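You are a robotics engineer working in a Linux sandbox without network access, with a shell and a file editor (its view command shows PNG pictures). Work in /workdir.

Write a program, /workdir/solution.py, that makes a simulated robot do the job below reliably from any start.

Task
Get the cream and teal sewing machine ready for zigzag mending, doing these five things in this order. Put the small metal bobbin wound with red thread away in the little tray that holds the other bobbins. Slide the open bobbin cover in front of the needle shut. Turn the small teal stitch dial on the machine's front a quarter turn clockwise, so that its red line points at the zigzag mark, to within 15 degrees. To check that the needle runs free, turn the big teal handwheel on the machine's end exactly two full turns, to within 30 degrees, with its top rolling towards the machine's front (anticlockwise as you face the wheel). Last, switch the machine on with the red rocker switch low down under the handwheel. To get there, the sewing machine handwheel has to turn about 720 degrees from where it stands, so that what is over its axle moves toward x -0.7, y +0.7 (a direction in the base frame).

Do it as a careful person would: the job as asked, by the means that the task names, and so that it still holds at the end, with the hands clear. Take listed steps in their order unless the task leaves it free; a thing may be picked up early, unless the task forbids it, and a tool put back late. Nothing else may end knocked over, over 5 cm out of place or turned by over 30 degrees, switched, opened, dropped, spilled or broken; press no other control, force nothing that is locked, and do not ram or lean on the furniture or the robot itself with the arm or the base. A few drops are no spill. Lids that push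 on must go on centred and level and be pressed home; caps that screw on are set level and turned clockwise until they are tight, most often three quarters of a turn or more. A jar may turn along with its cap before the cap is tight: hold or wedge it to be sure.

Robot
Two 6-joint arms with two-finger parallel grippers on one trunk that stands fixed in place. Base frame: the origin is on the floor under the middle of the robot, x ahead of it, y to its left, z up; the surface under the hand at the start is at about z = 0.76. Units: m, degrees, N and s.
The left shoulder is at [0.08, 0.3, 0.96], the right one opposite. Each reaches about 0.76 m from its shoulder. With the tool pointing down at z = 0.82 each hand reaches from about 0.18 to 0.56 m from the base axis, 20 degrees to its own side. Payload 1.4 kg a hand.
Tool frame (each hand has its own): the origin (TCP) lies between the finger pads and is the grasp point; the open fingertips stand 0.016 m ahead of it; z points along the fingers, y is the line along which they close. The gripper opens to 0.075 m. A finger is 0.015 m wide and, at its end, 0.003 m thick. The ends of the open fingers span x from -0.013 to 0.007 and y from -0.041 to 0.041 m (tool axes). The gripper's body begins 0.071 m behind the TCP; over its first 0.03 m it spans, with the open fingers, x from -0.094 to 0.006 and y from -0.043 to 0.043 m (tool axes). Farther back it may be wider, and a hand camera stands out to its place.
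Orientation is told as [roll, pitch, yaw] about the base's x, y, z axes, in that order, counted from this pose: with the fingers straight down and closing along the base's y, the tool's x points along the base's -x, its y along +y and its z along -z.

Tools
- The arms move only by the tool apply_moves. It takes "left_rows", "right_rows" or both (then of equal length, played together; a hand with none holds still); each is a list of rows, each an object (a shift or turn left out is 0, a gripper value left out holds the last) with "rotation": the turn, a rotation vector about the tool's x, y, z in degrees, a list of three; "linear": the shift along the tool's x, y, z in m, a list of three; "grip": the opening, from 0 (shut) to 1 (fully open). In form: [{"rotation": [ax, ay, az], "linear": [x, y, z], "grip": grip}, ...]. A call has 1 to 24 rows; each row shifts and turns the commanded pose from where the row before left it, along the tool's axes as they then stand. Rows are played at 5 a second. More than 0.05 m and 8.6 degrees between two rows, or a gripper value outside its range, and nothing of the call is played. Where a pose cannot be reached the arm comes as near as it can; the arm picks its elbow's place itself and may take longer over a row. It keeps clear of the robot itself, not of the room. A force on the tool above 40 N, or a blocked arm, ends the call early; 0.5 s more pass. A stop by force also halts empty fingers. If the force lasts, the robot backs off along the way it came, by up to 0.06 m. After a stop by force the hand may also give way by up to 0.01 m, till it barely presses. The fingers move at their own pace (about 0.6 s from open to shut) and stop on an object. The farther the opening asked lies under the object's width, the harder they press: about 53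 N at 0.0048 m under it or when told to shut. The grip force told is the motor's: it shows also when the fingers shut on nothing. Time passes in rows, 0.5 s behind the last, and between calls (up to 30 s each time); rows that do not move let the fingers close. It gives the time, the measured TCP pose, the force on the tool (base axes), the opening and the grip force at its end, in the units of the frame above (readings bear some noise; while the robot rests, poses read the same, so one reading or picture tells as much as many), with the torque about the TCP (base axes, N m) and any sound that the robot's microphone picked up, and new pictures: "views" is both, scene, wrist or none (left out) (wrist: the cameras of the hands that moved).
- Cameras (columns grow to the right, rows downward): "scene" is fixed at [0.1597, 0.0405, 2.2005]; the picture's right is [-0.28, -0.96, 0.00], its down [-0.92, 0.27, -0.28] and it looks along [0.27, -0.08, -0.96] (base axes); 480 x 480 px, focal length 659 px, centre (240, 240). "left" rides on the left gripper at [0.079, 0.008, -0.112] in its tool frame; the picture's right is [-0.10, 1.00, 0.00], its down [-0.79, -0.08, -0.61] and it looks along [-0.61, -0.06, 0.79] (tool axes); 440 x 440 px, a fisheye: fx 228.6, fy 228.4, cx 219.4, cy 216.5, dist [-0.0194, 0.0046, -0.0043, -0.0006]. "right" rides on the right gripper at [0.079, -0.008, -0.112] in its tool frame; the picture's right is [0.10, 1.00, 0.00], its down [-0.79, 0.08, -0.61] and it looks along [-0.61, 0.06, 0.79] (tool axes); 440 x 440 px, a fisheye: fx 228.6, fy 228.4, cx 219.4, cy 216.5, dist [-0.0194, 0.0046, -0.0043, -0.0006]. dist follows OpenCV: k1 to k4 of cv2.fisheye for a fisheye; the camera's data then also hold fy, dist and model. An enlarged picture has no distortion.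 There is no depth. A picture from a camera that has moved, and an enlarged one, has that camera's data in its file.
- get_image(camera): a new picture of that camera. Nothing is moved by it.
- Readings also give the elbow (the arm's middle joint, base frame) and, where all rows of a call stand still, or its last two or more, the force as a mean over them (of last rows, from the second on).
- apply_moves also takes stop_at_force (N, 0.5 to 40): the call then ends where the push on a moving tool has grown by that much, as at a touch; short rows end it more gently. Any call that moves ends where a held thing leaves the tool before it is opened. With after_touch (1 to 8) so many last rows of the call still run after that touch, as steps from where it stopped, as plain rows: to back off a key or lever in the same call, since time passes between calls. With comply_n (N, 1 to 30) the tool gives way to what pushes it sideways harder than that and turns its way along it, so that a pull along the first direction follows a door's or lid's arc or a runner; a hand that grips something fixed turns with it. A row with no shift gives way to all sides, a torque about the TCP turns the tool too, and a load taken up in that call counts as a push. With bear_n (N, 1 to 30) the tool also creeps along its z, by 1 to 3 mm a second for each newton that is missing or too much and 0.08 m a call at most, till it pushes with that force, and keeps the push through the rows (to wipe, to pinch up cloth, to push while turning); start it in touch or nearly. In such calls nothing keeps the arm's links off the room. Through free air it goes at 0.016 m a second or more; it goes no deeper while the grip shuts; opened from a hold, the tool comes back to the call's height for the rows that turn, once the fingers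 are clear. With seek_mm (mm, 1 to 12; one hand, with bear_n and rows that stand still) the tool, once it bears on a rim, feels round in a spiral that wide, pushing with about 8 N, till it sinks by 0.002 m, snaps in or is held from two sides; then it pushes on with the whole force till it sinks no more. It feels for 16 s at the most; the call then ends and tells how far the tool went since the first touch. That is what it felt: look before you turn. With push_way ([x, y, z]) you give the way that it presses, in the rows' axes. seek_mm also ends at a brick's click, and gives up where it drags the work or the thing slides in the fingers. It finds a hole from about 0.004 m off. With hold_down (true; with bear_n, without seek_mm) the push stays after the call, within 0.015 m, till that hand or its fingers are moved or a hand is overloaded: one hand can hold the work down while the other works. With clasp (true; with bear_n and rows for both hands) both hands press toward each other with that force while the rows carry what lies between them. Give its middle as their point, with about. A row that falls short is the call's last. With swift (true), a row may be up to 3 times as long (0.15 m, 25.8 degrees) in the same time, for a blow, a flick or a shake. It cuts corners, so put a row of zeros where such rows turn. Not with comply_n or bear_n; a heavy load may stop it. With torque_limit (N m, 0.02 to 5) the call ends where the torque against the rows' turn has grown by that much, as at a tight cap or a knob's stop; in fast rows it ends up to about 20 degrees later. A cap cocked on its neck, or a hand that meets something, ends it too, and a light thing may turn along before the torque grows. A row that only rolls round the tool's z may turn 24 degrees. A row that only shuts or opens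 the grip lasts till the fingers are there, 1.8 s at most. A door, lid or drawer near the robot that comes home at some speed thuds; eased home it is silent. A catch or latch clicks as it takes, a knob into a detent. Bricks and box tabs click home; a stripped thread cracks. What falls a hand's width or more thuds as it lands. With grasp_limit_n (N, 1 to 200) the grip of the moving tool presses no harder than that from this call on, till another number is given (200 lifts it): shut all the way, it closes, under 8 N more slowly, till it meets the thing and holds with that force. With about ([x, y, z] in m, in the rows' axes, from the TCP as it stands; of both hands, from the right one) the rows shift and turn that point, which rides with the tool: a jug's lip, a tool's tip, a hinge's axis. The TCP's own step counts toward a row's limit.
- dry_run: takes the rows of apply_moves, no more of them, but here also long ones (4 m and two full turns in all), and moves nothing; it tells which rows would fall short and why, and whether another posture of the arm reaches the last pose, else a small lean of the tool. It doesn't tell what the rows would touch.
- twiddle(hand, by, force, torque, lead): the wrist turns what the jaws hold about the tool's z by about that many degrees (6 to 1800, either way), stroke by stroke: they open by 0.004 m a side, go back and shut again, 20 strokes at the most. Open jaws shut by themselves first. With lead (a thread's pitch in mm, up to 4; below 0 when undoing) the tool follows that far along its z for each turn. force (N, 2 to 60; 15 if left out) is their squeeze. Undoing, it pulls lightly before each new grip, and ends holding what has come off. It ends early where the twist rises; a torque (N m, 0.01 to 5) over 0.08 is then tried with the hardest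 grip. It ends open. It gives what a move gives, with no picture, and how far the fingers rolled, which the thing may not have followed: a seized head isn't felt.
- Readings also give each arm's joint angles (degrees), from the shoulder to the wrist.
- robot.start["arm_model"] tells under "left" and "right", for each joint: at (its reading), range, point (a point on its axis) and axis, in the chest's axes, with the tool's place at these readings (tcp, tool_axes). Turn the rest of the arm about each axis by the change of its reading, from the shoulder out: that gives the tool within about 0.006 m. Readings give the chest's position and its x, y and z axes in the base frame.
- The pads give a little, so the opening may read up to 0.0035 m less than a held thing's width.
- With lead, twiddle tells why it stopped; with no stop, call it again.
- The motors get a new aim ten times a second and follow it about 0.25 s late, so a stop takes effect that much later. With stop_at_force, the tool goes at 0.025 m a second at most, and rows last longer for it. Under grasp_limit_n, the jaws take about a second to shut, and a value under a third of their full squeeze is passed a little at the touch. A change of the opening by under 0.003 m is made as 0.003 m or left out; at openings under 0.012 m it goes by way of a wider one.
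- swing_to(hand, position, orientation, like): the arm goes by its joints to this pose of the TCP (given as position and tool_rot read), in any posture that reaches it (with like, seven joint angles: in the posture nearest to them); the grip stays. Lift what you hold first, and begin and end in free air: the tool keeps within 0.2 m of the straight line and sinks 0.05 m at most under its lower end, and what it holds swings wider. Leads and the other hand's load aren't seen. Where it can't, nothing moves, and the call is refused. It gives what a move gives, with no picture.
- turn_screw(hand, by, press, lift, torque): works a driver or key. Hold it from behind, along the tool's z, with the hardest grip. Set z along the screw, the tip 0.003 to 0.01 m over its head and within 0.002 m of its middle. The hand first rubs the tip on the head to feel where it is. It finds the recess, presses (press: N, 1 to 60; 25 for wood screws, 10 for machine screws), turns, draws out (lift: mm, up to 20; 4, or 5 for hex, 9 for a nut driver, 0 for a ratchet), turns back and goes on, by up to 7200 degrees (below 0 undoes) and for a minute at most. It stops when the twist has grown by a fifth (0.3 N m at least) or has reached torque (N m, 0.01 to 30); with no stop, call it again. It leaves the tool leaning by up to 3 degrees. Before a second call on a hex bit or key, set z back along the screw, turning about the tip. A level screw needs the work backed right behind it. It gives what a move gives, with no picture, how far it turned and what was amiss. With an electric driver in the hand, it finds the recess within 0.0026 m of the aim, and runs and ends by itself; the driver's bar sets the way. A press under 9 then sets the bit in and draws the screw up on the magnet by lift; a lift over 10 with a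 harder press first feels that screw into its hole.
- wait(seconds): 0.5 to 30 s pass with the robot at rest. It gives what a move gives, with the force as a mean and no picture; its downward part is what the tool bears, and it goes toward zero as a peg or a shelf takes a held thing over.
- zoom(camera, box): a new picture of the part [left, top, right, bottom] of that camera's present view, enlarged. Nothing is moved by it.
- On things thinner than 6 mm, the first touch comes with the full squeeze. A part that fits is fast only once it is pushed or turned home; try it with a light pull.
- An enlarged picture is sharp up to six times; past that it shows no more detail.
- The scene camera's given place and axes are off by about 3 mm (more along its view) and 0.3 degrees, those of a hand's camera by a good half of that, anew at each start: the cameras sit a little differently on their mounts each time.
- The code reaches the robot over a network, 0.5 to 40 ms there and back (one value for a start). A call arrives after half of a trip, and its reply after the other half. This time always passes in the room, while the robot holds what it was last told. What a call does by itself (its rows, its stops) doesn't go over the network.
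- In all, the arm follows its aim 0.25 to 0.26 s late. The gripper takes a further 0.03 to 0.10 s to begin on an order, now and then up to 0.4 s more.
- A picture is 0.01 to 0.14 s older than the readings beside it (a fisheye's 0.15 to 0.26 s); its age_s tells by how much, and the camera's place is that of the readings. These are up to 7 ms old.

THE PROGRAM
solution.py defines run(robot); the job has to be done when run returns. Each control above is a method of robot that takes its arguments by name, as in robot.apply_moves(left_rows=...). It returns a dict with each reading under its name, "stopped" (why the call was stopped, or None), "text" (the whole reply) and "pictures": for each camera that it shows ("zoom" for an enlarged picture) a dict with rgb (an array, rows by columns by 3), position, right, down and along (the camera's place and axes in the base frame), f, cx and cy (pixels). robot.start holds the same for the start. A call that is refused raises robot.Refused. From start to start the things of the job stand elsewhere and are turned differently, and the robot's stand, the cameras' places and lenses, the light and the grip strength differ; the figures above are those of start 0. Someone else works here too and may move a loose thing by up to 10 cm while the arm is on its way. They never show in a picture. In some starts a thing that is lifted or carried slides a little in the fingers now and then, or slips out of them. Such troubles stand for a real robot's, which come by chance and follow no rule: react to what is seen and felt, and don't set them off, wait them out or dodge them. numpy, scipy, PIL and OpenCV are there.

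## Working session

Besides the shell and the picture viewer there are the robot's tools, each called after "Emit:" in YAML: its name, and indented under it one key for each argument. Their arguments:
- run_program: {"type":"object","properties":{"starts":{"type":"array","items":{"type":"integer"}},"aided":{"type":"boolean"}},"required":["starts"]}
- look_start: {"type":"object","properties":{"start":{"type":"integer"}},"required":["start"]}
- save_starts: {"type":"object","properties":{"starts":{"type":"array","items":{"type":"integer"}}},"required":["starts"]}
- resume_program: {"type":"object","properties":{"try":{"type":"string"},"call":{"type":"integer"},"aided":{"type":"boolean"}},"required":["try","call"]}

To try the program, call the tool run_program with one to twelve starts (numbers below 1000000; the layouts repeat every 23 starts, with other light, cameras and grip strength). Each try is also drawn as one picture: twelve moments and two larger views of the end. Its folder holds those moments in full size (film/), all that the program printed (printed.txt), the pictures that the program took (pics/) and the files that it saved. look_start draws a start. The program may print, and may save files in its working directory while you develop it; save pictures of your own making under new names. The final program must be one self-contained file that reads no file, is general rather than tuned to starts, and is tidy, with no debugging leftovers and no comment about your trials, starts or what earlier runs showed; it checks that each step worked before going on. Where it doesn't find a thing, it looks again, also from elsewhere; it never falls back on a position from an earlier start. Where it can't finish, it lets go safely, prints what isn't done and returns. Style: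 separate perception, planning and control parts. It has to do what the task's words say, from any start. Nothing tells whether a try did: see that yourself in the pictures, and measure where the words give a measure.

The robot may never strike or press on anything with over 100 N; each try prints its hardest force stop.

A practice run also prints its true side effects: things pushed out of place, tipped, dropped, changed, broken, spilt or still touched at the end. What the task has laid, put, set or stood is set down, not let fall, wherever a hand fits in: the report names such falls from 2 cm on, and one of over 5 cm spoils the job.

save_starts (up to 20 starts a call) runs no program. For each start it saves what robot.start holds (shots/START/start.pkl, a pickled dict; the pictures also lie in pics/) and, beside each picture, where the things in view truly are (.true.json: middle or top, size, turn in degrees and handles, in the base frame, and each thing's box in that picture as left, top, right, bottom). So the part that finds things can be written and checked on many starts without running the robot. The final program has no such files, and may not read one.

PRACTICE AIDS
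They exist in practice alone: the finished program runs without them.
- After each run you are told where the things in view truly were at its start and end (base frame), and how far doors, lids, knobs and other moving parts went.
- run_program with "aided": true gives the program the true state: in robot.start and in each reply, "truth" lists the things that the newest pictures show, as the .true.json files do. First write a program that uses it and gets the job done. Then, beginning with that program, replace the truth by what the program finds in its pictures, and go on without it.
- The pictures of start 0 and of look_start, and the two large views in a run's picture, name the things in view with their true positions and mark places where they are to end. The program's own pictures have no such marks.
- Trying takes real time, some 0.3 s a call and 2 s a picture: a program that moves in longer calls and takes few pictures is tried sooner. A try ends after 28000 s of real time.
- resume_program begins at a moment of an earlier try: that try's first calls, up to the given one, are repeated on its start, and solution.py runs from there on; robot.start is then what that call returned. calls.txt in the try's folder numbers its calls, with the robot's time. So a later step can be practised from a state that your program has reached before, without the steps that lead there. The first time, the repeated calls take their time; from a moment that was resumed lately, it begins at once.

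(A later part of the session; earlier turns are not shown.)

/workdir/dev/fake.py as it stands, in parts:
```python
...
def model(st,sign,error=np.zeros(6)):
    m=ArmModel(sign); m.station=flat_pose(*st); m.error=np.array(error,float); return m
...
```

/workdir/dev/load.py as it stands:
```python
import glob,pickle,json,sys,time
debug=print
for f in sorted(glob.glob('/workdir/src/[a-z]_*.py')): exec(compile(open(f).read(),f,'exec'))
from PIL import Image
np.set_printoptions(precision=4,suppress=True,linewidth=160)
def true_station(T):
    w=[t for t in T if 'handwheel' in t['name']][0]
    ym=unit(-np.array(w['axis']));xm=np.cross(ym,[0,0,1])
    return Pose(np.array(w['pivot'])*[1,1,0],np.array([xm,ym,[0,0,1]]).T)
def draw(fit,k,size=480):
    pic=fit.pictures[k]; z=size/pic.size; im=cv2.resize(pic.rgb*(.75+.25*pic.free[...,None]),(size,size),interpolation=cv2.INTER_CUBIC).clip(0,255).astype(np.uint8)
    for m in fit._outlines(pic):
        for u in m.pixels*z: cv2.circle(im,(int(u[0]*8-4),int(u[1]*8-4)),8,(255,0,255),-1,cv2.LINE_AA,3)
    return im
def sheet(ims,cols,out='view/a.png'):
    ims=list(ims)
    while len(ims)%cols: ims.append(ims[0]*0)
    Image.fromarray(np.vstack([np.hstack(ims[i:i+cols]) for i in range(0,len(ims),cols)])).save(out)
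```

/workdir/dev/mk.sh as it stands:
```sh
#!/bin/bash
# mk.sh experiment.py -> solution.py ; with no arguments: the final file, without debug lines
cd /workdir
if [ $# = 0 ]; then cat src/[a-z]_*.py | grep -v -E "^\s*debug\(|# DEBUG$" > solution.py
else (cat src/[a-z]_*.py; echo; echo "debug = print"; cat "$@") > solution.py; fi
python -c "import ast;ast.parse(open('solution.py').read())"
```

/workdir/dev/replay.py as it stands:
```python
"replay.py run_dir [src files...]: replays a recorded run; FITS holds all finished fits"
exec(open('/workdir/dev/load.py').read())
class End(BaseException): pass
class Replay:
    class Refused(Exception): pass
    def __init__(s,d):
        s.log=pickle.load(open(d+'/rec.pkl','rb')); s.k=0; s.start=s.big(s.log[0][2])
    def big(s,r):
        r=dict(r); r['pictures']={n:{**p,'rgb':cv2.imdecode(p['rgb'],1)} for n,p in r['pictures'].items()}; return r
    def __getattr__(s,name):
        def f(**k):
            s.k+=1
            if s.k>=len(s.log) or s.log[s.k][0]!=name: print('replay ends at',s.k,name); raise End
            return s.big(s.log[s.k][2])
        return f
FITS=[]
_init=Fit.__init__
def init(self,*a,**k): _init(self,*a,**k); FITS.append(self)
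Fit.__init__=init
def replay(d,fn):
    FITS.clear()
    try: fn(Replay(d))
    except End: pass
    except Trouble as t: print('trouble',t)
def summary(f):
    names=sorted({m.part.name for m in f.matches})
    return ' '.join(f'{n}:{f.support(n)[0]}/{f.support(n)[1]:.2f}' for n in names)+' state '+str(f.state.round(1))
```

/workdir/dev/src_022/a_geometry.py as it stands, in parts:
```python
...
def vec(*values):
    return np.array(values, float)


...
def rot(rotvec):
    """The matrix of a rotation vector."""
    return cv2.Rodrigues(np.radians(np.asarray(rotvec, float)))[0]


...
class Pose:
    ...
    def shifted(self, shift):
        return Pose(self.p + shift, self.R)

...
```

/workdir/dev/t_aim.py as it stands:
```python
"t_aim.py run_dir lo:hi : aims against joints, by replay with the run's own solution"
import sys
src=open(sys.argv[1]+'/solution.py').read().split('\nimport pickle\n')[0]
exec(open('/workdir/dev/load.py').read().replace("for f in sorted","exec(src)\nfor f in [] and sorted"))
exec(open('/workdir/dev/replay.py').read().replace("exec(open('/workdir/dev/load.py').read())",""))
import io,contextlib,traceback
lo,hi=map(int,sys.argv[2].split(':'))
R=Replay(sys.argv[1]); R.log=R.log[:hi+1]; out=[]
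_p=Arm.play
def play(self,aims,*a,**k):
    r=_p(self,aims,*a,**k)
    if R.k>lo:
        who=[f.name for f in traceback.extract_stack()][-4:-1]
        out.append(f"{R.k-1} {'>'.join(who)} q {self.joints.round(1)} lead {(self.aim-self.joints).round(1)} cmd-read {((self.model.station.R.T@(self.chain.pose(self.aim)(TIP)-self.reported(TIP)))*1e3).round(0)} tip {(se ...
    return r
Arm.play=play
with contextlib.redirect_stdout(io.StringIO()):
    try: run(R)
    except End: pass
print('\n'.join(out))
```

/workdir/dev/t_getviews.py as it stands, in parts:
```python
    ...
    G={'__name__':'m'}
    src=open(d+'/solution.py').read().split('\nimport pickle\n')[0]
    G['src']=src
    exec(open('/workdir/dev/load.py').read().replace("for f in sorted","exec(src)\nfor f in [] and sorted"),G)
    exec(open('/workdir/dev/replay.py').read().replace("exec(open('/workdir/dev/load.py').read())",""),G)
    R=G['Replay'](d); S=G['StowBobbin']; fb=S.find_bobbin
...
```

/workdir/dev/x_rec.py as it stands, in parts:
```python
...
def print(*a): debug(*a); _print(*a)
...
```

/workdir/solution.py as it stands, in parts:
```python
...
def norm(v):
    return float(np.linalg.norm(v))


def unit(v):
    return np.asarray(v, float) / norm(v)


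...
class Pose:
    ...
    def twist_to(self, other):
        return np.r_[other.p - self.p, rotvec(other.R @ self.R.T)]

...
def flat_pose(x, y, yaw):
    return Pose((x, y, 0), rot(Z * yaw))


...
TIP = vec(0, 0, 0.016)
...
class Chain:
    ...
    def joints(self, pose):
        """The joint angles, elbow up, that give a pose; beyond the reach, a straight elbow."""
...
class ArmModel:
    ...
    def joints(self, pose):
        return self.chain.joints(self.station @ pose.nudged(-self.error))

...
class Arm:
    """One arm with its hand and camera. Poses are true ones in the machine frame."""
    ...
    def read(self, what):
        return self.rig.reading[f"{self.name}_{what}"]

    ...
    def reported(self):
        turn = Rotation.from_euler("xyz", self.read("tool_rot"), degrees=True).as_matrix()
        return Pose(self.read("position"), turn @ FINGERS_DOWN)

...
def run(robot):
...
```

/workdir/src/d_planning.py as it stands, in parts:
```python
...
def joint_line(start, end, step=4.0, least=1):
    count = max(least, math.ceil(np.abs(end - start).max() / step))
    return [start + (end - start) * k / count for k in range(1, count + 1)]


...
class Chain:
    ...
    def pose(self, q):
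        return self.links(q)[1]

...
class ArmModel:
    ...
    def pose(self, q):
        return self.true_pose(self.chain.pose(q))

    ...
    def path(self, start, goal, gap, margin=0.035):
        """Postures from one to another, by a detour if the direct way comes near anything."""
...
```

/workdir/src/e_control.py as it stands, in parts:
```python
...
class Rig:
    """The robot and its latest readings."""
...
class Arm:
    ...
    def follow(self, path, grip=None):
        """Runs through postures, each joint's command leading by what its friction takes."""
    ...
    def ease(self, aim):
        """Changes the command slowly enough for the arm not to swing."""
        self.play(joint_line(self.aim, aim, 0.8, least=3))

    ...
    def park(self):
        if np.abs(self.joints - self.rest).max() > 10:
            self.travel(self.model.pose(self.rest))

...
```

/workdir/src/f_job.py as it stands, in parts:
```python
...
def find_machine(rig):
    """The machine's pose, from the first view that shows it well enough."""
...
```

View /workdir/view/a.png

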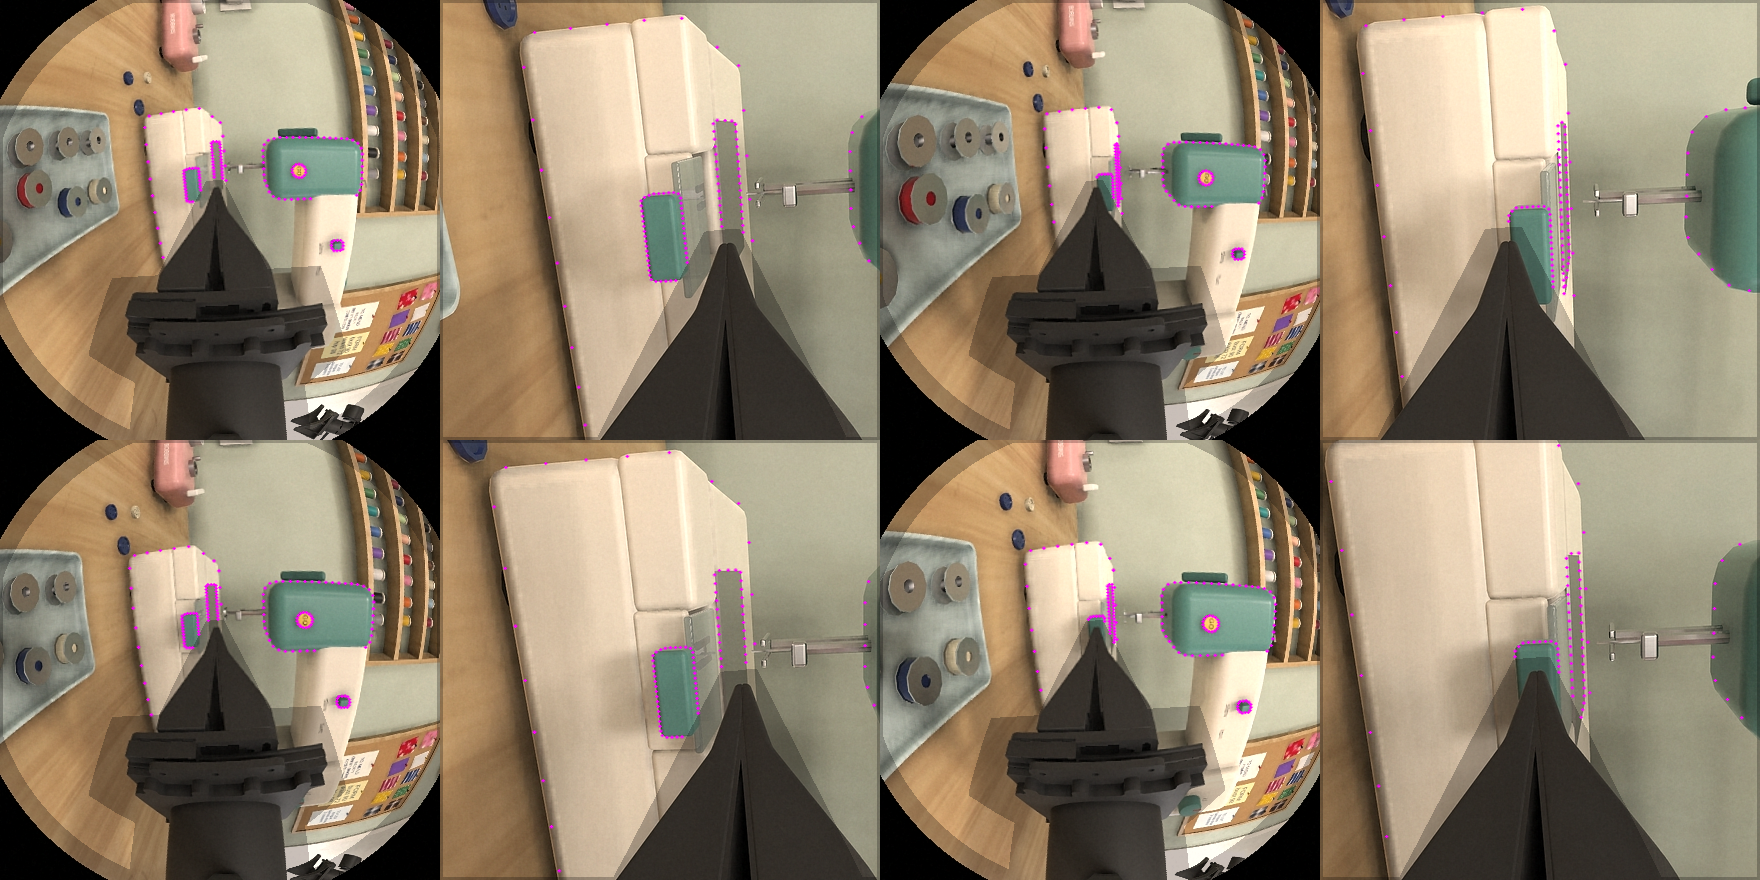

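```bash
cd /workdir && cat > dev/t_err.py <<'EOF'
"t_err.py run_dir lo:hi x y yaw : true minus read hand pose in the base frame at each sighting"
import sys
src=open(sys.argv[1]+'/solution.py').read().split('\nimport pickle\n')[0]
exec(open('/workdir/dev/load.py').read().replace("for f in sorted","exec(src)\nfor f in [] and sorted"))
exec(open('/workdir/dev/replay.py').read().replace("exec(open('/workdir/dev/load.py').read())",""))
import io,contextlib
lo,hi=map(int,sys.argv[2].split(':')); S=flat_pose(*map(float,sys.argv[3:6]))
R=Replay(sys.argv[1]); R.log=R.log[:hi+1]; out=[]; rows=[]
_l=Arm.learn
def learn(self,fit):
    _l(self,fit)
    if R.k>lo:
        true=S@self.pose; t=self.reported.twist_to(true); rad=unit(true(TIP)-self.chain.root)
        rows.append((self.name,self.joints,self.reported.p,self.reported.R,true.p,true.R))
        out.append(f"{R.k} {self.name} q {self.joints.round(0)} err {(t[:3]*1e3).round(1)} {t[3:].round(1)} radial {rad@(true(TIP)-self.reported(TIP))*1e3:.1f} dist {norm(true(TIP)-self.chain.root)*1e3:.0f}")
    globals()['ST']=self.model.station
Arm.learn=learn
with contextlib.redirect_stdout(io.StringIO()):
    try: run(R)
    except End: pass
print('\n'.join(out)); print('station',ST.p,ST.yaw)
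pickle.dump(rows,open(sys.argv[1]+'/sights.pkl','wb'))
EOF
python dev/t_err.py runs/026_start870 0:380 0.651 -0.156 -45
```

```text
8 left q [ 12.  58.  73. -23.  58.  80.] err [-13.1   3.3  13.1] [-0.6 -3.9  0.1] radial -13.6 dist 664
13 left q [ 14.  60.  54.  40.  89. -91.] err [-4.   0.4  8.2] [-0.9 -3.7  0.1] radial -4.9 dist 624
17 left q [  5.  75.  28.  52.  86. -99.] err [-10.8   1.8   6.5] [-0.4 -3.8 -0.3] radial -11.3 dist 652
26 left q [ 10.  66.  49.  20. 102.  10.] err [-7.3  2.1 11.1] [-0.3 -3.3 -0.2] radial -9.2 dist 668
39 left q [ 10.  64.  63.   8. 102.  11.] err [-6.3  3.6 10.7] [-0.4 -3.1 -1. ] radial -9.0 dist 659
58 left q [ 3. 68. 49. 16. 97.  5.] err [-7.7  1.4 12.8] [ 0.2 -3.  -0.8] radial -10.0 dist 677
62 left q [ 2. 69. 48. 17. 96.  5.] err [-7.1  1.9 13.1] [ 0.3 -2.8 -1.2] radial -9.5 dist 679
80 left q [  3.  60.  55.  38.  85. -99.] err [-3.5  3.8  7.7] [-0.4 -4.  -0.1] radial -4.3 dist 632
84 left q [ 15.  65.  56.   3.  89. -89.] err [-9.6  1.5 13.7] [-0.5 -3.5 -0.3] radial -10.9 dist 710
88 left q [  4.  69.  77. -47.  70. -92.] err [-13.9   1.   17.6] [ 0.2 -3.6 -0.5] radial -16.3 dist 703
93 left q [  6.  78.  66. -45.  71. -91.] err [-14.4   4.7  17. ] [ 0.1 -3.8 -0.4] radial -17.7 dist 726
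125 left q [ 15.  69.  47.   6.  90. -89.] err [-10.5   2.8  13.6] [-0.5 -3.5 -0.2] radial -12.1 dist 725
129 left q [  7.  74.  63. -39.  72. -92.] err [-15.7   1.   16.9] [ 0.1 -3.5 -0.5] radial -17.5 dist 732
135 left q [  6.  76.  62. -39.  72. -91.] err [-14.5   1.1  17. ] [ 0.1 -3.6 -0.5] radial -16.7 dist 735
141 left q [  8.  84.  50. -36.  73. -91.] err [-14.9   4.4  16.2] [-0.  -3.5 -0.7] radial -17.9 dist 753
159 left q [ 15.  69.  48.   4.  90. -89.] err [-10.5   2.8  13.3] [-0.6 -3.5 -0.2] radial -11.9 dist 725
163 left q [  8.  72.  64. -39.  79. -76.] err [-14.7   0.2  15.9] [-0.  -3.5 -0.3] radial -16.4 dist 731
172 left q [  9.  83.  51. -36.  79. -76.] err [-14.6   3.9  16.1] [-0.1 -3.8 -0.3] radial -17.6 dist 752
192 left q [ 15.  69.  48.   6.  90. -89.] err [-10.5   2.8  13.5] [-0.6 -3.5 -0.2] radial -11.9 dist 724
196 left q [  8.  73.  64. -38.  79. -76.] err [-14.8   0.4  16.3] [-0.1 -3.5 -0.3] radial -16.6 dist 732
205 left q [  9.  83.  52. -36.  80. -76.] err [-14.3   2.5  15.9] [-0.1 -3.7 -0.4] radial -17.1 dist 752
223 left q [ 15.  68.  49.   5.  90. -89.] err [-10.6   2.6  13.7] [-0.6 -3.5 -0.2] radial -12.1 dist 723
229 left q [  6.  72.  65. -39.  96.  75.] err [-15.5   0.1  18. ] [-0.2 -3.2 -1. ] radial -17.2 dist 728
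235 left q [  6.  74.  63. -39.  97.  76.] err [-14.8   0.8  17.8] [ 0.1 -3.7 -0.7] radial -16.9 dist 732
241 left q [  7.  82.  52. -36.  98.  76.] err [-14.9   2.9  17.8] [-0.4 -3.5 -0.6] radial -17.8 dist 751
264 left q [ 15.  69.  49.   5.  91. -89.] err [-10.3   2.6  13.8] [-0.5 -3.4 -0.1] radial -11.9 dist 724
270 left q [  6.  72.  65. -39.  96.  75.] err [-15.6   0.   18.1] [-0.2 -3.3 -0.9] radial -17.3 dist 727
276 left q [  6.  74.  63. -38.  97.  76.] err [-14.5   0.4  17.8] [ 0.2 -3.8 -0.7] radial -16.6 dist 733
282 left q [  7.  82.  52. -36.  98.  76.] err [-14.8   1.2  17.8] [-0.3 -3.6 -0.7] radial -17.5 dist 751
303 left q [ 15.  69.  50.   4.  91. -89.] err [-9.9  2.9 13.8] [-0.5 -3.5 -0.1] radial -11.6 dist 723
309 left q [  6.  71.  65. -33.  96.  91.] err [-14.5   0.2  17.9] [-0.3 -3.3 -1. ] radial -16.3 dist 729
314 left q [  6.  73.  62. -32.  97.  91.] err [-14.3   0.8  18.4] [-0.3 -3.3 -1. ] radial -16.4 dist 733
320 left q [  7.  82.  51. -30.  98.  92.] err [-14.8   2.3  18.1] [ 0.1 -3.7 -0.6] radial -17.6 dist 752
341 left q [ 15.  69.  49.   4.  90. -89.] err [-10.1   1.6  13.7] [-0.5 -3.5 -0.2] radial -11.5 dist 725
347 left q [  6.  71.  64. -32.  96.  91.] err [-14.4  -0.   17.9] [-0.3 -3.2 -1. ] radial -16.1 dist 729
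353 left q [  6.  73.  63. -32.  97.  92.] err [-13.9   2.3  18.1] [-0.3 -3.3 -0.9] radial -16.2 dist 733
360 left q [  7.  81.  52. -30.  98.  92.] err [-14.1   4.4  17.8] [ 0.1 -3.8 -0.9] radial -17.3 dist 750
station [ 0.6529 -0.164   0.    ] -44.856208325766836
```

```bash
cd /workdir && python - <<'EOF'
import pickle,numpy as np
log=pickle.load(open('runs/026_start870/rec.pkl','rb'))
m=log[0][2]['arm_model']['left']
print(m if not isinstance(m,dict) else '\n'.join(f'{k}: {v}' for k,v in m.items())[:1500])
for c in (116,117,153,154): print(c,[l for l in log[c][2]['text'].split('\n') if not l.startswith(('left_','right_','chest','clock'))])
EOF
cat > dev/x9.py <<'EOF'

def run(robot):
    rig=Rig(robot); station=find_machine(rig)
    for arm in rig.arms: arm.model.station=station
    arm=rig.arms[0]; rig.arms[1].park()
    q=vec(-10,66,70,-40,76,-90)
    arm.follow(joint_line(arm.joints,q))
    p=arm.chain.pose(q); arm.ease(q)
    base=vec(-10,83,36,-22,76.4,-90)
    arm.follow(joint_line(arm.joints,base)); arm.ease(base)
    p=arm.chain.pose(base); rad=unit(p.p-arm.chain.root-0.02*rot(Z*10)@X)
    cmd=p
    for k in range(16):
        r=robot.apply_moves(left_rows=[{"linear":(p.R.T@rad*0.001).tolist()}]*2+[{"linear":[0,0,0]}]*2); rig.reading=r
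        cmd=cmd.shifted(rad*0.002)
        print(k,arm.joints.round(1),arm.chain.joints(cmd).round(1)[1:4],((arm.reported.p-cmd.p)*1e3).round(1),round(rad@(arm.reported.p-p.p)*1e3,1),[l[:150] for l in r['text'].split('\n') if not l.startswith(('left_','right_','chest','clock','left joints'))])
    for k in range(10):
        r=robot.apply_moves(left_rows=[{"linear":(p.R.T@rad*-0.002).tolist()}]*2+[{"linear":[0,0,0]}]*2); rig.reading=r
        cmd=cmd.shifted(rad*-0.004)
        print(k,arm.joints.round(1),arm.chain.joints(cmd).round(1)[1:4],((arm.reported.p-cmd.p)*1e3).round(1),round(rad@(arm.reported.p-p.p)*1e3,1))
EOF
dev/mk.sh dev/x9.py dev/x_rec.py
```

```text
at: [0.26, 26.47, 0.0, 92.51, 61.98, 89.99, -0.3]
range: [[-148.0, 173.0], [-88.0, 118.0], [0.0, 0.0], [2.0, 175.0], [-88.0, 88.0], [2.0, 178.0], [-118.0, 118.0]]
point: [[0.06, 0.3, -0.0409], [0.08, 0.2999, 0.0], [0.08, 0.2999, 0.0], [0.1977, 0.2994, 0.2363], [0.441, 0.2983, 0.1701], [0.4793, 0.2981, 0.0955], [0.4392, 0.2983, 0.0608]]
axis: [[0.0, 0.0, -1.0], [0.0045, 1.0, 0.0], [0.0, 0.0, 0.0], [0.0045, 1.0, 0.0], [0.0045, 1.0, 0.0], [0.9999, -0.0045, -0.0167], [0.0167, 0.0002, 0.9999]]
slides: [False, False, False, False, False, False, False]
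tcp: [0.393, 0.2987, -0.0694]
tool_axes: [[-0.9998, 0.0096, 0.0167], [0.0096, 1.0, -0.0003], [-0.0167, -0.0002, -0.9999]]
116 ["left joints allow a turn about the tool's z of: [20.0, -50.0]"]
117 ["left joints allow a turn about the tool's z of: [20.0, -40.0]"]
153 ["left joints allow a turn about the tool's z of: [20.0, -40.0]", 'stops so far: 1']
154 ["left joints allow a turn about the tool's z of: [20.0, -40.0]", 'stops so far: 1']
```

Emit:
run_program:
  starts: [870]
  aided: true

```text
start 870: the program ran to its end; ended at 50 s after 34 calls; force stops 0; side effects: none; picture: runs/027_start870/film.png
truly, at the start (base frame, m): bobbin middle [0.699, 0.214, 0.766], turned -37.0 degrees; bobbin tray top [0.735, 0.283, 0.763], turned 135.0 degrees; sewing machine bobbin cover middle [0.801, 0.175, 0.837], slid to 0.042 (shut 0.0, open 0.042); sewing machine stitch dial middle [0.634, -0.059, 0.96], turned to 0.0 degrees (shut 0.0, open 180.0); sewing machine handwheel middle [0.642, -0.164, 1.0], turned to -0.0 degrees (shut 0.0, open 360.0); sewing machine power switch middle [0.633, -0.145, 0.805], turned to -7.0 degrees (shut -7.0, open 7.0); pin cushion middle [0.42, -0.219, 0.78]; folded top middle [0.578, -0.34, 0.836], turned -129.0 degrees; folded shirt middle [0.573, -0.343, 0.813], turned -128.0 degrees; folded jeans middle [0.573, -0.338, 0.78], turned -130.0 degrees; thread spool middle [0.348, -0.093, 0.786], turned 135.0 degrees; thread spool middle [0.397, -0.072, 0.786], turned 135.0 degrees; thread spool middle [0.419, -0.023, 0.786], turned 135.0 degrees; bobbin middle [0.685, 0.305, 0.77], turned 45.0 degrees; sewing desk right top drawer middle [0.484, -0.102, 0.623], slid to 0.0 (shut 0.0, open 0.343); bobbin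 middle [0.713, 0.333, 0.77], turned 45.0 degrees
truly, at the end (base frame, m): bobbin middle [0.699, 0.214, 0.766], turned -37.0 degrees; bobbin tray top [0.735, 0.283, 0.763], turned 135.0 degrees; sewing machine bobbin cover middle [0.801, 0.175, 0.837], slid to 0.042 (shut 0.0, open 0.042); sewing machine stitch dial middle [0.634, -0.059, 0.96], turned to 0.0 degrees (shut 0.0, open 180.0); sewing machine handwheel middle [0.642, -0.164, 1.0], turned to -0.0 degrees (shut 0.0, open 360.0); sewing machine power switch middle [0.633, -0.145, 0.805], turned to -7.0 degrees (shut -7.0, open 7.0); bobbin middle [0.762, 0.285, 0.77], turned 45.0 degrees; bobbin middle [0.685, 0.305, 0.77], turned 45.0 degrees; bobbin tray middle [0.735, 0.283, 0.766], turned 135.0 degrees; bobbin middle [0.786, 0.261, 0.77], turned 45.0 degrees; bobbin middle [0.733, 0.257, 0.77], turned 45.0 degrees; bobbin middle [0.757, 0.233, 0.77], turned 45.0 degrees; coat button middle [0.896, 0.257, 0.762], turned 135.0 degrees; coat button middle [0.89, 0.216, 0.762], turned 135.0 degrees; coat button middle [0.945, 0.228, 0.762], turned 135.0 degrees; sewing machine start button middle [0.849, 0.124, 0.95], slid to -0.0 (shut 0.0, open 0.002)
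truly, parts that move: sewing machine bobbin cover slides from 0 (shut) to 42 (open) mm: 42 at the start, 42 to 42 on the way, 42 at the end; sewing machine stitch dial turns from 0 (shut) to 180 (open) degrees: 0 at the start, 0 to 0 on the way, 0 at the end; sewing machine handwheel turns from 0 (shut) to 360 (open) degrees: -0 at the start, -0 to -0 on the way, -0 at the end; sewing machine power switch turns from -7 (shut) to 7 (open) degrees: -7 at the start, -7 to -7 on the way, -7 at the end; sewing desk right top drawer slides from 0 (shut) to 343 (open) mm: 0 at the start, 0 to 0 on the way, 0 at the end; sewing machine start button slides from 0 (shut) to 2 (open) mm: -0 at the start, -0 to -0 on the way, -0 at the end
.1] [ 93.9  13.8 -10.6] [ -2.   -0.4 -16.3] 9.3 []
5 [-10.   93.2  17.6 -12.   76.5 -90.1] [ 93.9  13.8 -10.6] [ -4.3  -0.8 -19.1] 9.3 []
6 [-10.   93.2  17.7 -12.   76.5 -90.1] [ 93.9  13.8 -10.7] [ -6.3  -1.1 -18.8] 9.3 ['left hand out of reach, approached as far as the arm can: row 1 (row 1: the arm is stretched; short by 0.003 m and 0.0 degrees)']
7 [-10.   90.9  18.2 -13.2  76.5 -90.1] [ 93.9  13.8 -10.7] [-5.7 -1.  12.7] 9.1 []
8 [-10.   90.9  17.7 -13.2  76.5 -90.1] [ 93.9  13.8 -10.7] [-7.2 -1.3 17.1] 9.3 ['left hand out of reach, approached as far as the arm can: row 1 (row 1: the arm is stretched; short by 0.003 m and 0.0 degrees)']
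9 [-10.   90.9  17.7 -13.2  76.5 -90.1] [ 93.9  13.8 -10.7] [-9.1 -1.7 17.3] 9.3 []
10 [-10.   90.9  17.6 -13.2  76.5 -90.1] [ 93.9  13.8 -10.7] [-11.1  -2.   17.5] 9.3 ['left hand out of reach, approached as far as the arm can: row 1 (row 1: the arm is stretched; short by 0.003 m and 0.0 degrees)']
11 [-10.   90.9  17.6 -13.2  76.5 -90.1] [ 93.9  13.8 -10.7] [-13.1  -2.4  17.7] 9.3 []
12 [-10.   91.   17.6 -13.2  76.5 -90.1] [ 93.9  13.8 -10.7] [-15.   -2.8  17.7] 9.3 []
13 [-10.   91.   17.6 -13.2  76.5 -90.1] [ 93.9  13.8 -10.7] [-17.   -3.1  17.9] 9.3 ['left hand out of reach, approached as far as the arm can: row 2 (row 2: the arm is stretched; short by 0.003 m and 0.0 degrees)']
14 [-10.   91.   17.6 -13.2  76.5 -90.1] [ 93.9  13.8 -10.7] [-18.9  -3.5  18.1] 9.3 []
15 [-10.   91.   17.5 -13.2  76.5 -90.1] [ 93.9  13.8 -10.7] [-20.9  -3.8  18.2] 9.3 ['left hand out of reach, approached as far as the arm can: row 1 (row 1: the arm is stretched; short by 0.003 m and 0.0 degrees)']
0 [-10.   84.9  30.3 -20.1  76.5 -90.1] [ 93.9  13.8 -10.7] [-21.8  -4.2  17.9] 4.4
1 [-10.   82.6  35.4 -21.9  76.5 -90.1] [ 93.9  13.8 -10.7] [-22.2  -4.   12.7] 0.5
2 [ -9.9  80.8  39.  -23.8  76.5 -90.1] [ 93.9  13.8 -10.7] [-21.2  -4.5  12.7] -2.7
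3 [ -9.9  79.9  42.4 -25.5  76.5 -90.1] [ 93.9  13.8 -10.7] [-21.7  -4.5   2.2] -6.3
4 [ -9.9  79.2  45.2 -26.7  76.5 -90.1] [ 93.9  13.8 -10.6] [-21.9  -4.3  -7.8] -9.6
5 [ -9.9  78.   48.5 -28.1  76.5 -90.1] [ 89.3  23.  -15.4] [-22.8  -4.8 -13.4] -14.0
6 [-10.   76.7  51.  -29.5  76.5 -90.1] [ 85.6  30.8 -19.3] [-22.2  -4.1 -12.1] -17.5
7 [ -9.9  75.4  53.8 -30.9  76.5 -90.1] [ 83.  36. -22.] [-22.3  -4.5 -12.5] -21.6
8 [ -9.9  74.1  56.3 -32.1  76.5 -90.1] [ 80.9  40.2 -24.1] [-22.3  -4.8 -11.8] -25.7
9 [ -9.9  73.1  58.6 -33.4  76.5 -90.1] [ 79.2  43.8 -26. ] [-22.3  -5.  -12.9] -29.6
```

```bash
cd /workdir && cp dev/final_023.py solution.py; head -8 runs/027_start870/printed.txt; python - <<'EOF'
import pickle,numpy as np
np.set_printoptions(precision=1,suppress=True,linewidth=170)
log=pickle.load(open('runs/027_start870/rec.pkl','rb'))
for c in range(5,16): r=log[c][2]; print(c,np.array(r['left_joint angles']),np.array(r['left_position'])*1e3,r['left_wrist_force'])
EOF
```

```text
0 [-10.   83.6  34.2 -20.8  76.5 -90.1] [ 84.2  33.6 -20.8] [-0.4  0.1  3.4] 1.4 []
1 [-10.   85.6  29.8 -18.7  76.5 -90.1] [ 85.6  30.8 -19.3] [1.1 0.3 5.2] 4.6 []
2 [-10.   87.3  27.  -16.9  76.5 -90.1] [ 87.2  27.5 -17.6] [-0.   0.3 -1.3] 6.2 []
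3 [-10.   90.4  22.8 -14.8  76.5 -90.1] [ 89.3  23.  -15.4] [ -1.3  -0.5 -14.6] 7.9 []
4 [-10.   93.3  17.3 -12.   76.5 -90.1] [ 93.9  13.8 -10.6] [ -2.   -0.4 -16.3] 9.3 []
5 [-10.   93.2  17.6 -12.   76.5 -90.1] [ 93.9  13.8 -10.6] [ -4.3  -0.8 -19.1] 9.3 []
6 [-10.   93.2  17.7 -12.   76.5 -90.1] [ 93.9  13.8 -10.7] [ -6.3  -1.1 -18.8] 9.3 ['left hand out of reach, approached as far as the arm can: row 1 (row 1: the arm is stretched; short by 0.003 m and 0.0 degrees)']
7 [-10.   90.9  18.2 -13.2  76.5 -90.1] [ 93.9  13.8 -10.7] [-5.7 -1.  12.7] 9.1 []
5 [-10.   65.7   0.   69.9 -39.9  76.2 -90. ] [768.2 428.2 911.1] [-5.2, -1.7, 2.9]
6 [ -9.9  65.7   0.   70.  -39.9  76.3 -89.9] [768.2 427.6 911. ] [-2.3, 0.2, 0.8]
7 [-10.1  82.8   0.   34.9 -21.5  76.5 -90.2] [818.7 439.3 906.6] [5.9, 1.1, 0.5]
8 [-10.   82.6   0.   36.1 -21.8  76.5 -90.1] [817.5 437.4 899.2] [2.3, 0.2, 0.6]
9 [-10.   83.6   0.   34.2 -20.8  76.5 -90.1] [818.8 437.7 899.1] [-3.6, -0.4, 0.6]
10 [-10.   85.6   0.   29.8 -18.7  76.5 -90.1] [822.2 438.2 900.8] [6.3, 1.3, 0.2]
11 [-10.   87.3   0.   27.  -16.9  76.5 -90.1] [823.1 438.6 894.1] [6.5, 0.9, -1.4]
12 [-10.   90.4   0.   22.8 -14.8  76.5 -90.1] [823.8 438.2 880.6] [9.4, 1.5, -3.4]
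13 [-10.   93.3   0.   17.3 -12.   76.5 -90.1] [825.  438.6 878.7] [3.6, 1.2, -3.0]
14 [-10.   93.2   0.   17.6 -12.   76.5 -90.1] [824.7 438.6 875.8] [3.7, 1.4, -3.5]
15 [-10.   93.2   0.   17.7 -12.   76.5 -90.1] [824.7 438.6 875.9] [4.4, 1.4, -2.8]
```

```bash
cd /workdir && nproc; cat > /tmp/st.py <<'EOF'
import sys
S={}
for st,ls in (("0.58 -0.226 -45",(0,4)),("0.651 -0.156 -45",(3,5,6,11,15,17,19)),("0.62 0 0",(1,20)),("0.72 -0.05 0",(2,)),("0.67 0.05 0",(7,14)),("0.67 -0.15 0",(8,)),("0.77 -0.05 0",(9,12,18)),("0.72 0 0",(10,16)),("0.72 -0.1 0",(13,22)),("0.67 -0.05 0",(21,))):
    for l in ls: S[l]=st
print(S[int(sys.argv[1].split('start')[1])%23])
EOF
ls -d runs/01[6-9]*/ runs/026_start2322 | while read d; do d=${d%/}; [ -f $d/rec.pkl ] && echo $d; done > /tmp/list; cat /tmp/list | tr '\n' ' '
cat /tmp/list | OMP_NUM_THREADS=1 OPENBLAS_NUM_THREADS=1 timeout 560 xargs -P 4 -I{} sh -c 'python dev/t_err.py {} 0:900 $(python /tmp/st.py {}) > {}/err.txt 2>&1'
for d in $(cat /tmp/list); do python - $d <<'EOF'
import sys,re,numpy as np,os
d=sys.argv[1]
if os.path.exists(d+'/err.txt'):
  L=open(d+'/err.txt').read().split('\n'); s=d+' L%d '%(int(d.split('start')[1])%23)
  for side in('left','right'):
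    v=[(float(l.split()[-1]),float(l.split()[-3])) for l in L if f' {side} q' in l]
    if v: v=sorted(v)[-4:]; s+=f'{side} dist {v[-1][0]:.0f} radial {np.median([b for a,b in v]):.0f}  '
  print(s)
EOF
done
```

```text
2
runs/016_start25 runs/016_start26 runs/016_start32 runs/017_start23 runs/017_start28 runs/017_start30 runs/017_start31 runs/017_start35 runs/017_start43 runs/018_start46 runs/018_start50 runs/018_start51 runs/018_start55 runs/018_start57 runs/018_start66 runs/019_start53 runs/019_start58 runs/019_start69 runs/019_start72 runs/019_start84 runs/026_start2322 runs/016_start25 L2 
runs/016_start26 L3 
runs/016_start32 L9 
runs/017_start23 L0 
runs/017_start28 L5 
runs/017_start30 L7 
runs/017_start31 L8 
runs/017_start35 L12 
runs/017_start43 L20 
runs/018_start46 L0 
runs/018_start50 L4 
runs/018_start51 L5 
runs/018_start55 L9 
runs/018_start57 L11 
runs/018_start66 L20 
runs/019_start53 L7 left dist 511 radial 3  right dist 688 radial 14  
runs/019_start58 L12 left dist 669 radial 10  right dist 751 radial 9  
runs/019_start69 L0 left dist 676 radial -12  right dist 508 radial -3  
runs/019_start72 L3 left dist 729 radial 7  right dist 593 radial -4  
runs/019_start84 L15 left dist 729 radial 7  right dist 589 radial -13  
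runs/026_start2322 L22 left dist 641 radial -8  right dist 687 radial 1  
```

```bash
cd /workdir && (python dev/t_aim.py runs/026_start2322 436:497 | grep -E "push" | cut -c1-200); python - <<'EOF'
import pickle,numpy as np
np.set_printoptions(precision=1,suppress=True,linewidth=170)
log=pickle.load(open('runs/026_start2322/rec.pkl','rb'))
for c in list(range(446,453))+list(range(492,497)): r=log[c][2]; print(c,len(log[c][1]['right_rows']),np.array(r['right_joint angles']),np.array(r['right_position'])*1e3,r['right_tool_rot'],r['right_wrist_force'],r.get('right_mean force'))
EOF
grep -h -B3 "click" runs/01[6-9]*/log.txt runs/024*/log.txt | grep -A1 "HEARD" | head -0; for f in runs/01[6-9]*/log.txt runs/024*/log.txt; do s=${f%/log.txt}; n=${s##*start}; echo "$s L$((n%23)) $(grep -A1 'HEARD.*click' $f | grep ' N ' | tail -1)"; done
```

```text
437 poke>push>press q [  7.9  62.2  68.7 -15.1  57.2   9. ] lead [ 0.3  0.3  0.2 -0.6  0.6  0.5] cmd-read [-1.  2. -4.] tip [-19. -10. 819.]
438 poke>push>press q [  8.   62.2  68.6 -15.1  57.6   9. ] lead [ 0.4  0.4  0.1 -0.6  0.4  0.6] cmd-read [-1.  5. -3.] tip [-18. -10. 818.]
439 poke>push>press q [  8.2  62.3  68.9 -15.5  58.3   9.1] lead [ 0.7  0.3 -0.2 -0.3 -0.7  0.7] cmd-read [-3. 10. -1.] tip [-18.  -9. 817.]
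440 poke>push>press q [  8.3  62.2  68.9 -15.5  58.4   9.2] lead [ 1.2  0.4 -0.3 -0.4 -1.2  0.7] cmd-read [-6. 17. -0.] tip [-18.  -8. 817.]
441 poke>push>press q [  8.4  62.2  68.7 -15.4  58.8   9.3] lead [ 1.7  0.5 -0.2 -0.6 -2.1  0.8] cmd-read [-9. 24.  1.] tip [-18.  -7. 817.]
442 poke>push>press q [  8.6  62.3  68.7 -15.3  59.1   9.3] lead [ 2.2  0.4 -0.3 -0.8 -3.   1.1] cmd-read [-13.  32.   3.] tip [-17.  -6. 817.]
443 poke>push>press q [  8.7  62.3  68.5 -15.1  59.3   9.3] lead [ 2.7  0.4 -0.2 -1.  -3.7  1.3] cmd-read [-16.  39.   4.] tip [-17.  -5. 817.]
444 poke>push>press q [  8.8  62.3  68.5 -15.1  59.4   9.4] lead [ 3.4  0.4 -0.3 -1.2 -4.4  1.4] cmd-read [-20.  48.   5.] tip [-17.  -4. 817.]
445 poke>push>press q [  8.9  62.3  68.4 -15.1  59.4   9.4] lead [ 3.9  0.4 -0.3 -1.3 -4.9  1.6] cmd-read [-23.  55.   6.] tip [-18.  -3. 817.]
446 poke>push>press q [  9.   62.3  68.3 -15.   59.4   9.4] lead [ 4.8  0.4 -0.3 -1.5 -5.8  1.9] cmd-read [-29.  67.   8.] tip [-18.  -2. 818.]
447 poke>push>press q [  9.1  62.4  68.3 -14.9  59.5   9.4] lead [ 5.5  0.4 -0.5 -1.8 -6.5  2.2] cmd-read [-34.  76.  10.] tip [-18.  -1. 817.]
448 poke>push>press q [  9.3  62.4  68.  -14.6  59.6   9.4] lead [ 6.4  0.4 -0.3 -2.2 -7.6  2.5] cmd-read [-41.  88.  12.] tip [-18.   1. 818.]
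449 poke>push>press q [  9.4  62.4  67.9 -14.5  59.7   9.4] lead [ 7.3  0.4 -0.4 -2.5 -8.5  2.8] cmd-read [-47.  98.  14.] tip [-18.   2. 818.]
450 poke>push>press q [  9.6  62.4  67.8 -14.2  59.9   9.4] lead [ 8.2  0.4 -0.5 -3.  -9.6  3.2] cmd-read [-54. 111.  16.] tip [-18.   4. 818.]
483 poke>push>press q [  7.6  61.6  69.5 -15.5  57.3   8.9] lead [ 0.1  0.5 -1.   1.2  1.2 -0.7] cmd-read [ 3. -2. -3.] tip [-19. -12. 820.]
484 poke>push>press q [  7.9  61.6  69.  -14.8  57.4   9. ] lead [ 0.2  0.5 -0.5  0.4  0.9 -0.6] cmd-read [ 2. -1. -3.] tip [-20.  -8. 821.]
485 poke>push>press q [  8.1  61.6  69.  -14.7  57.9   9. ] lead [ 0.1  0.6 -0.7  0.4  1.  -0.5] cmd-read [ 3. -1. -3.] tip [-19.  -8. 821.]
486 poke>push>press q [  8.2  61.6  69.  -14.7  58.1   9.1] lead [ 0.5  0.6 -0.8  0.3  0.3 -0.5] cmd-read [ 0.  6. -2.] tip [-19.  -7. 821.]
487 poke>push>press q [  8.3  61.6  68.8 -14.5  58.4   9.1] lead [ 1.   0.6 -0.7 -0.  -0.5 -0.3] cmd-read [-3. 13. -2.] tip [-19.  -6. 821.]
488 poke>push>press q [  8.4  61.6  68.7 -14.4  58.5   9.2] lead [ 1.6  0.6 -0.6 -0.2 -1.1 -0.2] cmd-read [-6. 20. -0.] tip [-19.  -6. 821.]
489 poke>push>press q [  8.5  61.7  68.9 -15.   58.6   9.2] lead [ 2.1  0.6 -0.9  0.3 -1.8  0. ] cmd-read [-9. 28.  1.] tip [-19.  -4. 820.]
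490 poke>push>press q [  8.6  61.7  68.9 -14.9  58.6   9.3] lead [ 2.7  0.6 -1.   0.1 -2.3  0.1] cmd-read [-12.  36.   2.] tip [-19.  -4. 821.]
491 poke>push>press q [  8.7  61.7  68.9 -15.2  58.8   9.3] lead [ 3.4  0.6 -1.2  0.3 -3.3  0.4] cmd-read [-17.  46.   4.] tip [-19.  -2. 821.]
492 poke>push>press q [  8.8  61.7  68.9 -15.   58.9   9.3] lead [ 4.   0.6 -1.3 -0.  -3.9  0.6] cmd-read [-21.  54.   5.] tip [-19.  -1. 821.]
493 poke>push>press q [  9.   61.7  68.7 -14.9  59.    9.3] lead [ 4.8  0.6 -1.2 -0.3 -4.9  0.9] cmd-read [-26.  65.   8.] tip [-19.   0. 821.]
494 poke>push>press q [  9.1  61.7  68.7 -14.9  59.2   9.4] lead [ 5.6  0.7 -1.3 -0.4 -5.8  1.1] cmd-read [-31.  75.   9.] tip [-19.   1. 821.]
495 poke>push>press q [  9.4  61.6  68.7 -15.1  59.4   9.4] lead [ 6.3  0.8 -1.5 -0.4 -6.9  1.4] cmd-read [-38.  85.  10.] tip [-19.   4. 823.]
496 poke>push>press q [  8.2  61.5  69.4 -15.5  58.1   9.4] lead [-0.2  0.5 -0.7  0.6 -0.4 -0.3] cmd-read [ 0. -1. -3.] tip [-19.  -7. 822.]
446 5 [  8.9  62.3   0.   68.4 -15.1  59.4   9.4] [ 690.2 -109.2  836.4] [44.4, -58.5, -6.7] [-3.2, -9.4, 1.8] [-2.75, -9.78, 1.3]
447 6 [  9.   62.3   0.   68.3 -15.   59.4   9.4] [ 689.8 -107.7  836.8] [44.3, -58.5, -6.6] [-5.1, -11.5, 0.8] [-4.81, -11.85, 1.21]
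448 5 [  9.1  62.4   0.   68.3 -14.9  59.5   9.4] [ 690.  -106.8  836.7] [44.4, -58.5, -6.5] [-4.4, -13.3, 1.3] [-4.59, -13.29, 1.92]
449 6 [  9.3  62.4   0.   68.  -14.6  59.6   9.4] [ 689.6 -105.2  836.9] [44.1, -58.5, -6.2] [-2.6, -15.4, 2.4] [-3.33, -15.15, 2.29]
450 6 [  9.4  62.4   0.   67.9 -14.5  59.7   9.4] [ 689.7 -103.9  837.3] [44.1, -58.5, -6.2] [-2.1, -16.3, 2.4] [-1.05, -16.94, 1.85]
451 6 [  9.6  62.4   0.   67.8 -14.2  59.9   9.4] [ 689.5 -102.4  837.6] [43.9, -58.4, -6.1] [-6.5, -20.2, 3.1] [-5.24, -19.38, 2.66]
452 6 [  9.3  62.2   0.   67.9 -12.9  62.7   8.5] [ 692.9 -112.9  832.9] [39.8, -58.2, -5.0] [-10.5, -2.2, 2.6] [-2.51, -21.23, 2.06]
492 5 [  8.7  61.7   0.   68.9 -15.2  58.8   9.3] [ 689.  -110.2  840.2] [44.8, -58.7, -6.7] [3.8, -7.0, 0.7] [4.4, -7.65, 0.19]
493 5 [  8.8  61.7   0.   68.9 -15.   58.9   9.3] [ 688.9 -109.4  840.3] [44.7, -58.6, -6.6] [-3.0, -10.4, 0.6] [-4.27, -9.91, 0.22]
494 6 [  9.   61.7   0.   68.7 -14.9  59.    9.3] [ 688.8 -107.9  840.4] [44.6, -58.6, -6.5] [-1.3, -12.1, 1.2] [-2.41, -12.09, 1.4]
495 5 [  9.1  61.7   0.   68.7 -14.9  59.2   9.4] [ 688.5 -106.8  840.8] [44.6, -58.7, -6.5] [3.2, -13.1, 1.5] [3.42, -13.15, 1.24]
496 6 [  9.4  61.6   0.   68.7 -15.1  59.4   9.4] [ 688.9 -103.5  842.3] [44.6, -58.9, -6.4] [7.0, -13.8, -0.3] [0.39, -14.88, 0.68]
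runs/017_start23 L0 
runs/017_start28 L5  368   N 14.0 [-1.4  4.8  0.6]
runs/017_start30 L7  398   N 16.9 [-0.3 14.1  0.1]
runs/017_start31 L8  411   N 21.9 [ 0.4 10.3  0.9]
runs/017_start35 L12  506   N 11.9 [ 0.2 11.8  1.3]
runs/017_start43 L20  416   N 9.0 [2.  7.2 1.9]
runs/018_start46 L0  453   N 18.2 [-0.3  4.5 -0.3]
runs/018_start50 L4  420   N 16.3 [-0.7  6.8 -1.6]
runs/018_start51 L5  422   N 7.5 [-0.3  2.   0.5]
runs/018_start55 L9  602   N 6.4 [1.2 6.5 0.3]
runs/018_start57 L11  392   N 8.5 [-1.5  5.1  0.8]
runs/018_start66 L20  436   N 13.1 [0.9 9.8 1.3]
runs/019_start53 L7  463   N 9.9 [-2.6  8.3 -2.5]
runs/019_start58 L12  769   N 11.5 [ 2.8 13.  -1. ]
runs/019_start69 L0  442   N 12.5 [-0.2  5.5 -0.9]
runs/019_start72 L3  473   N 27.6 [ -5.7  -2.2 -10.1]
runs/019_start84 L15  451   N 14.1 [-2.5  5.7  1.5]
runs/024_start171 L10  312   N 11.4 [-0.3  7.7  2.6]
runs/024_start220 L13  310   N 8.0 [-0.2  4.6 -0.4]
runs/024_start685 L18  529   N 7.3 [1.4 6.2 0.9]
```

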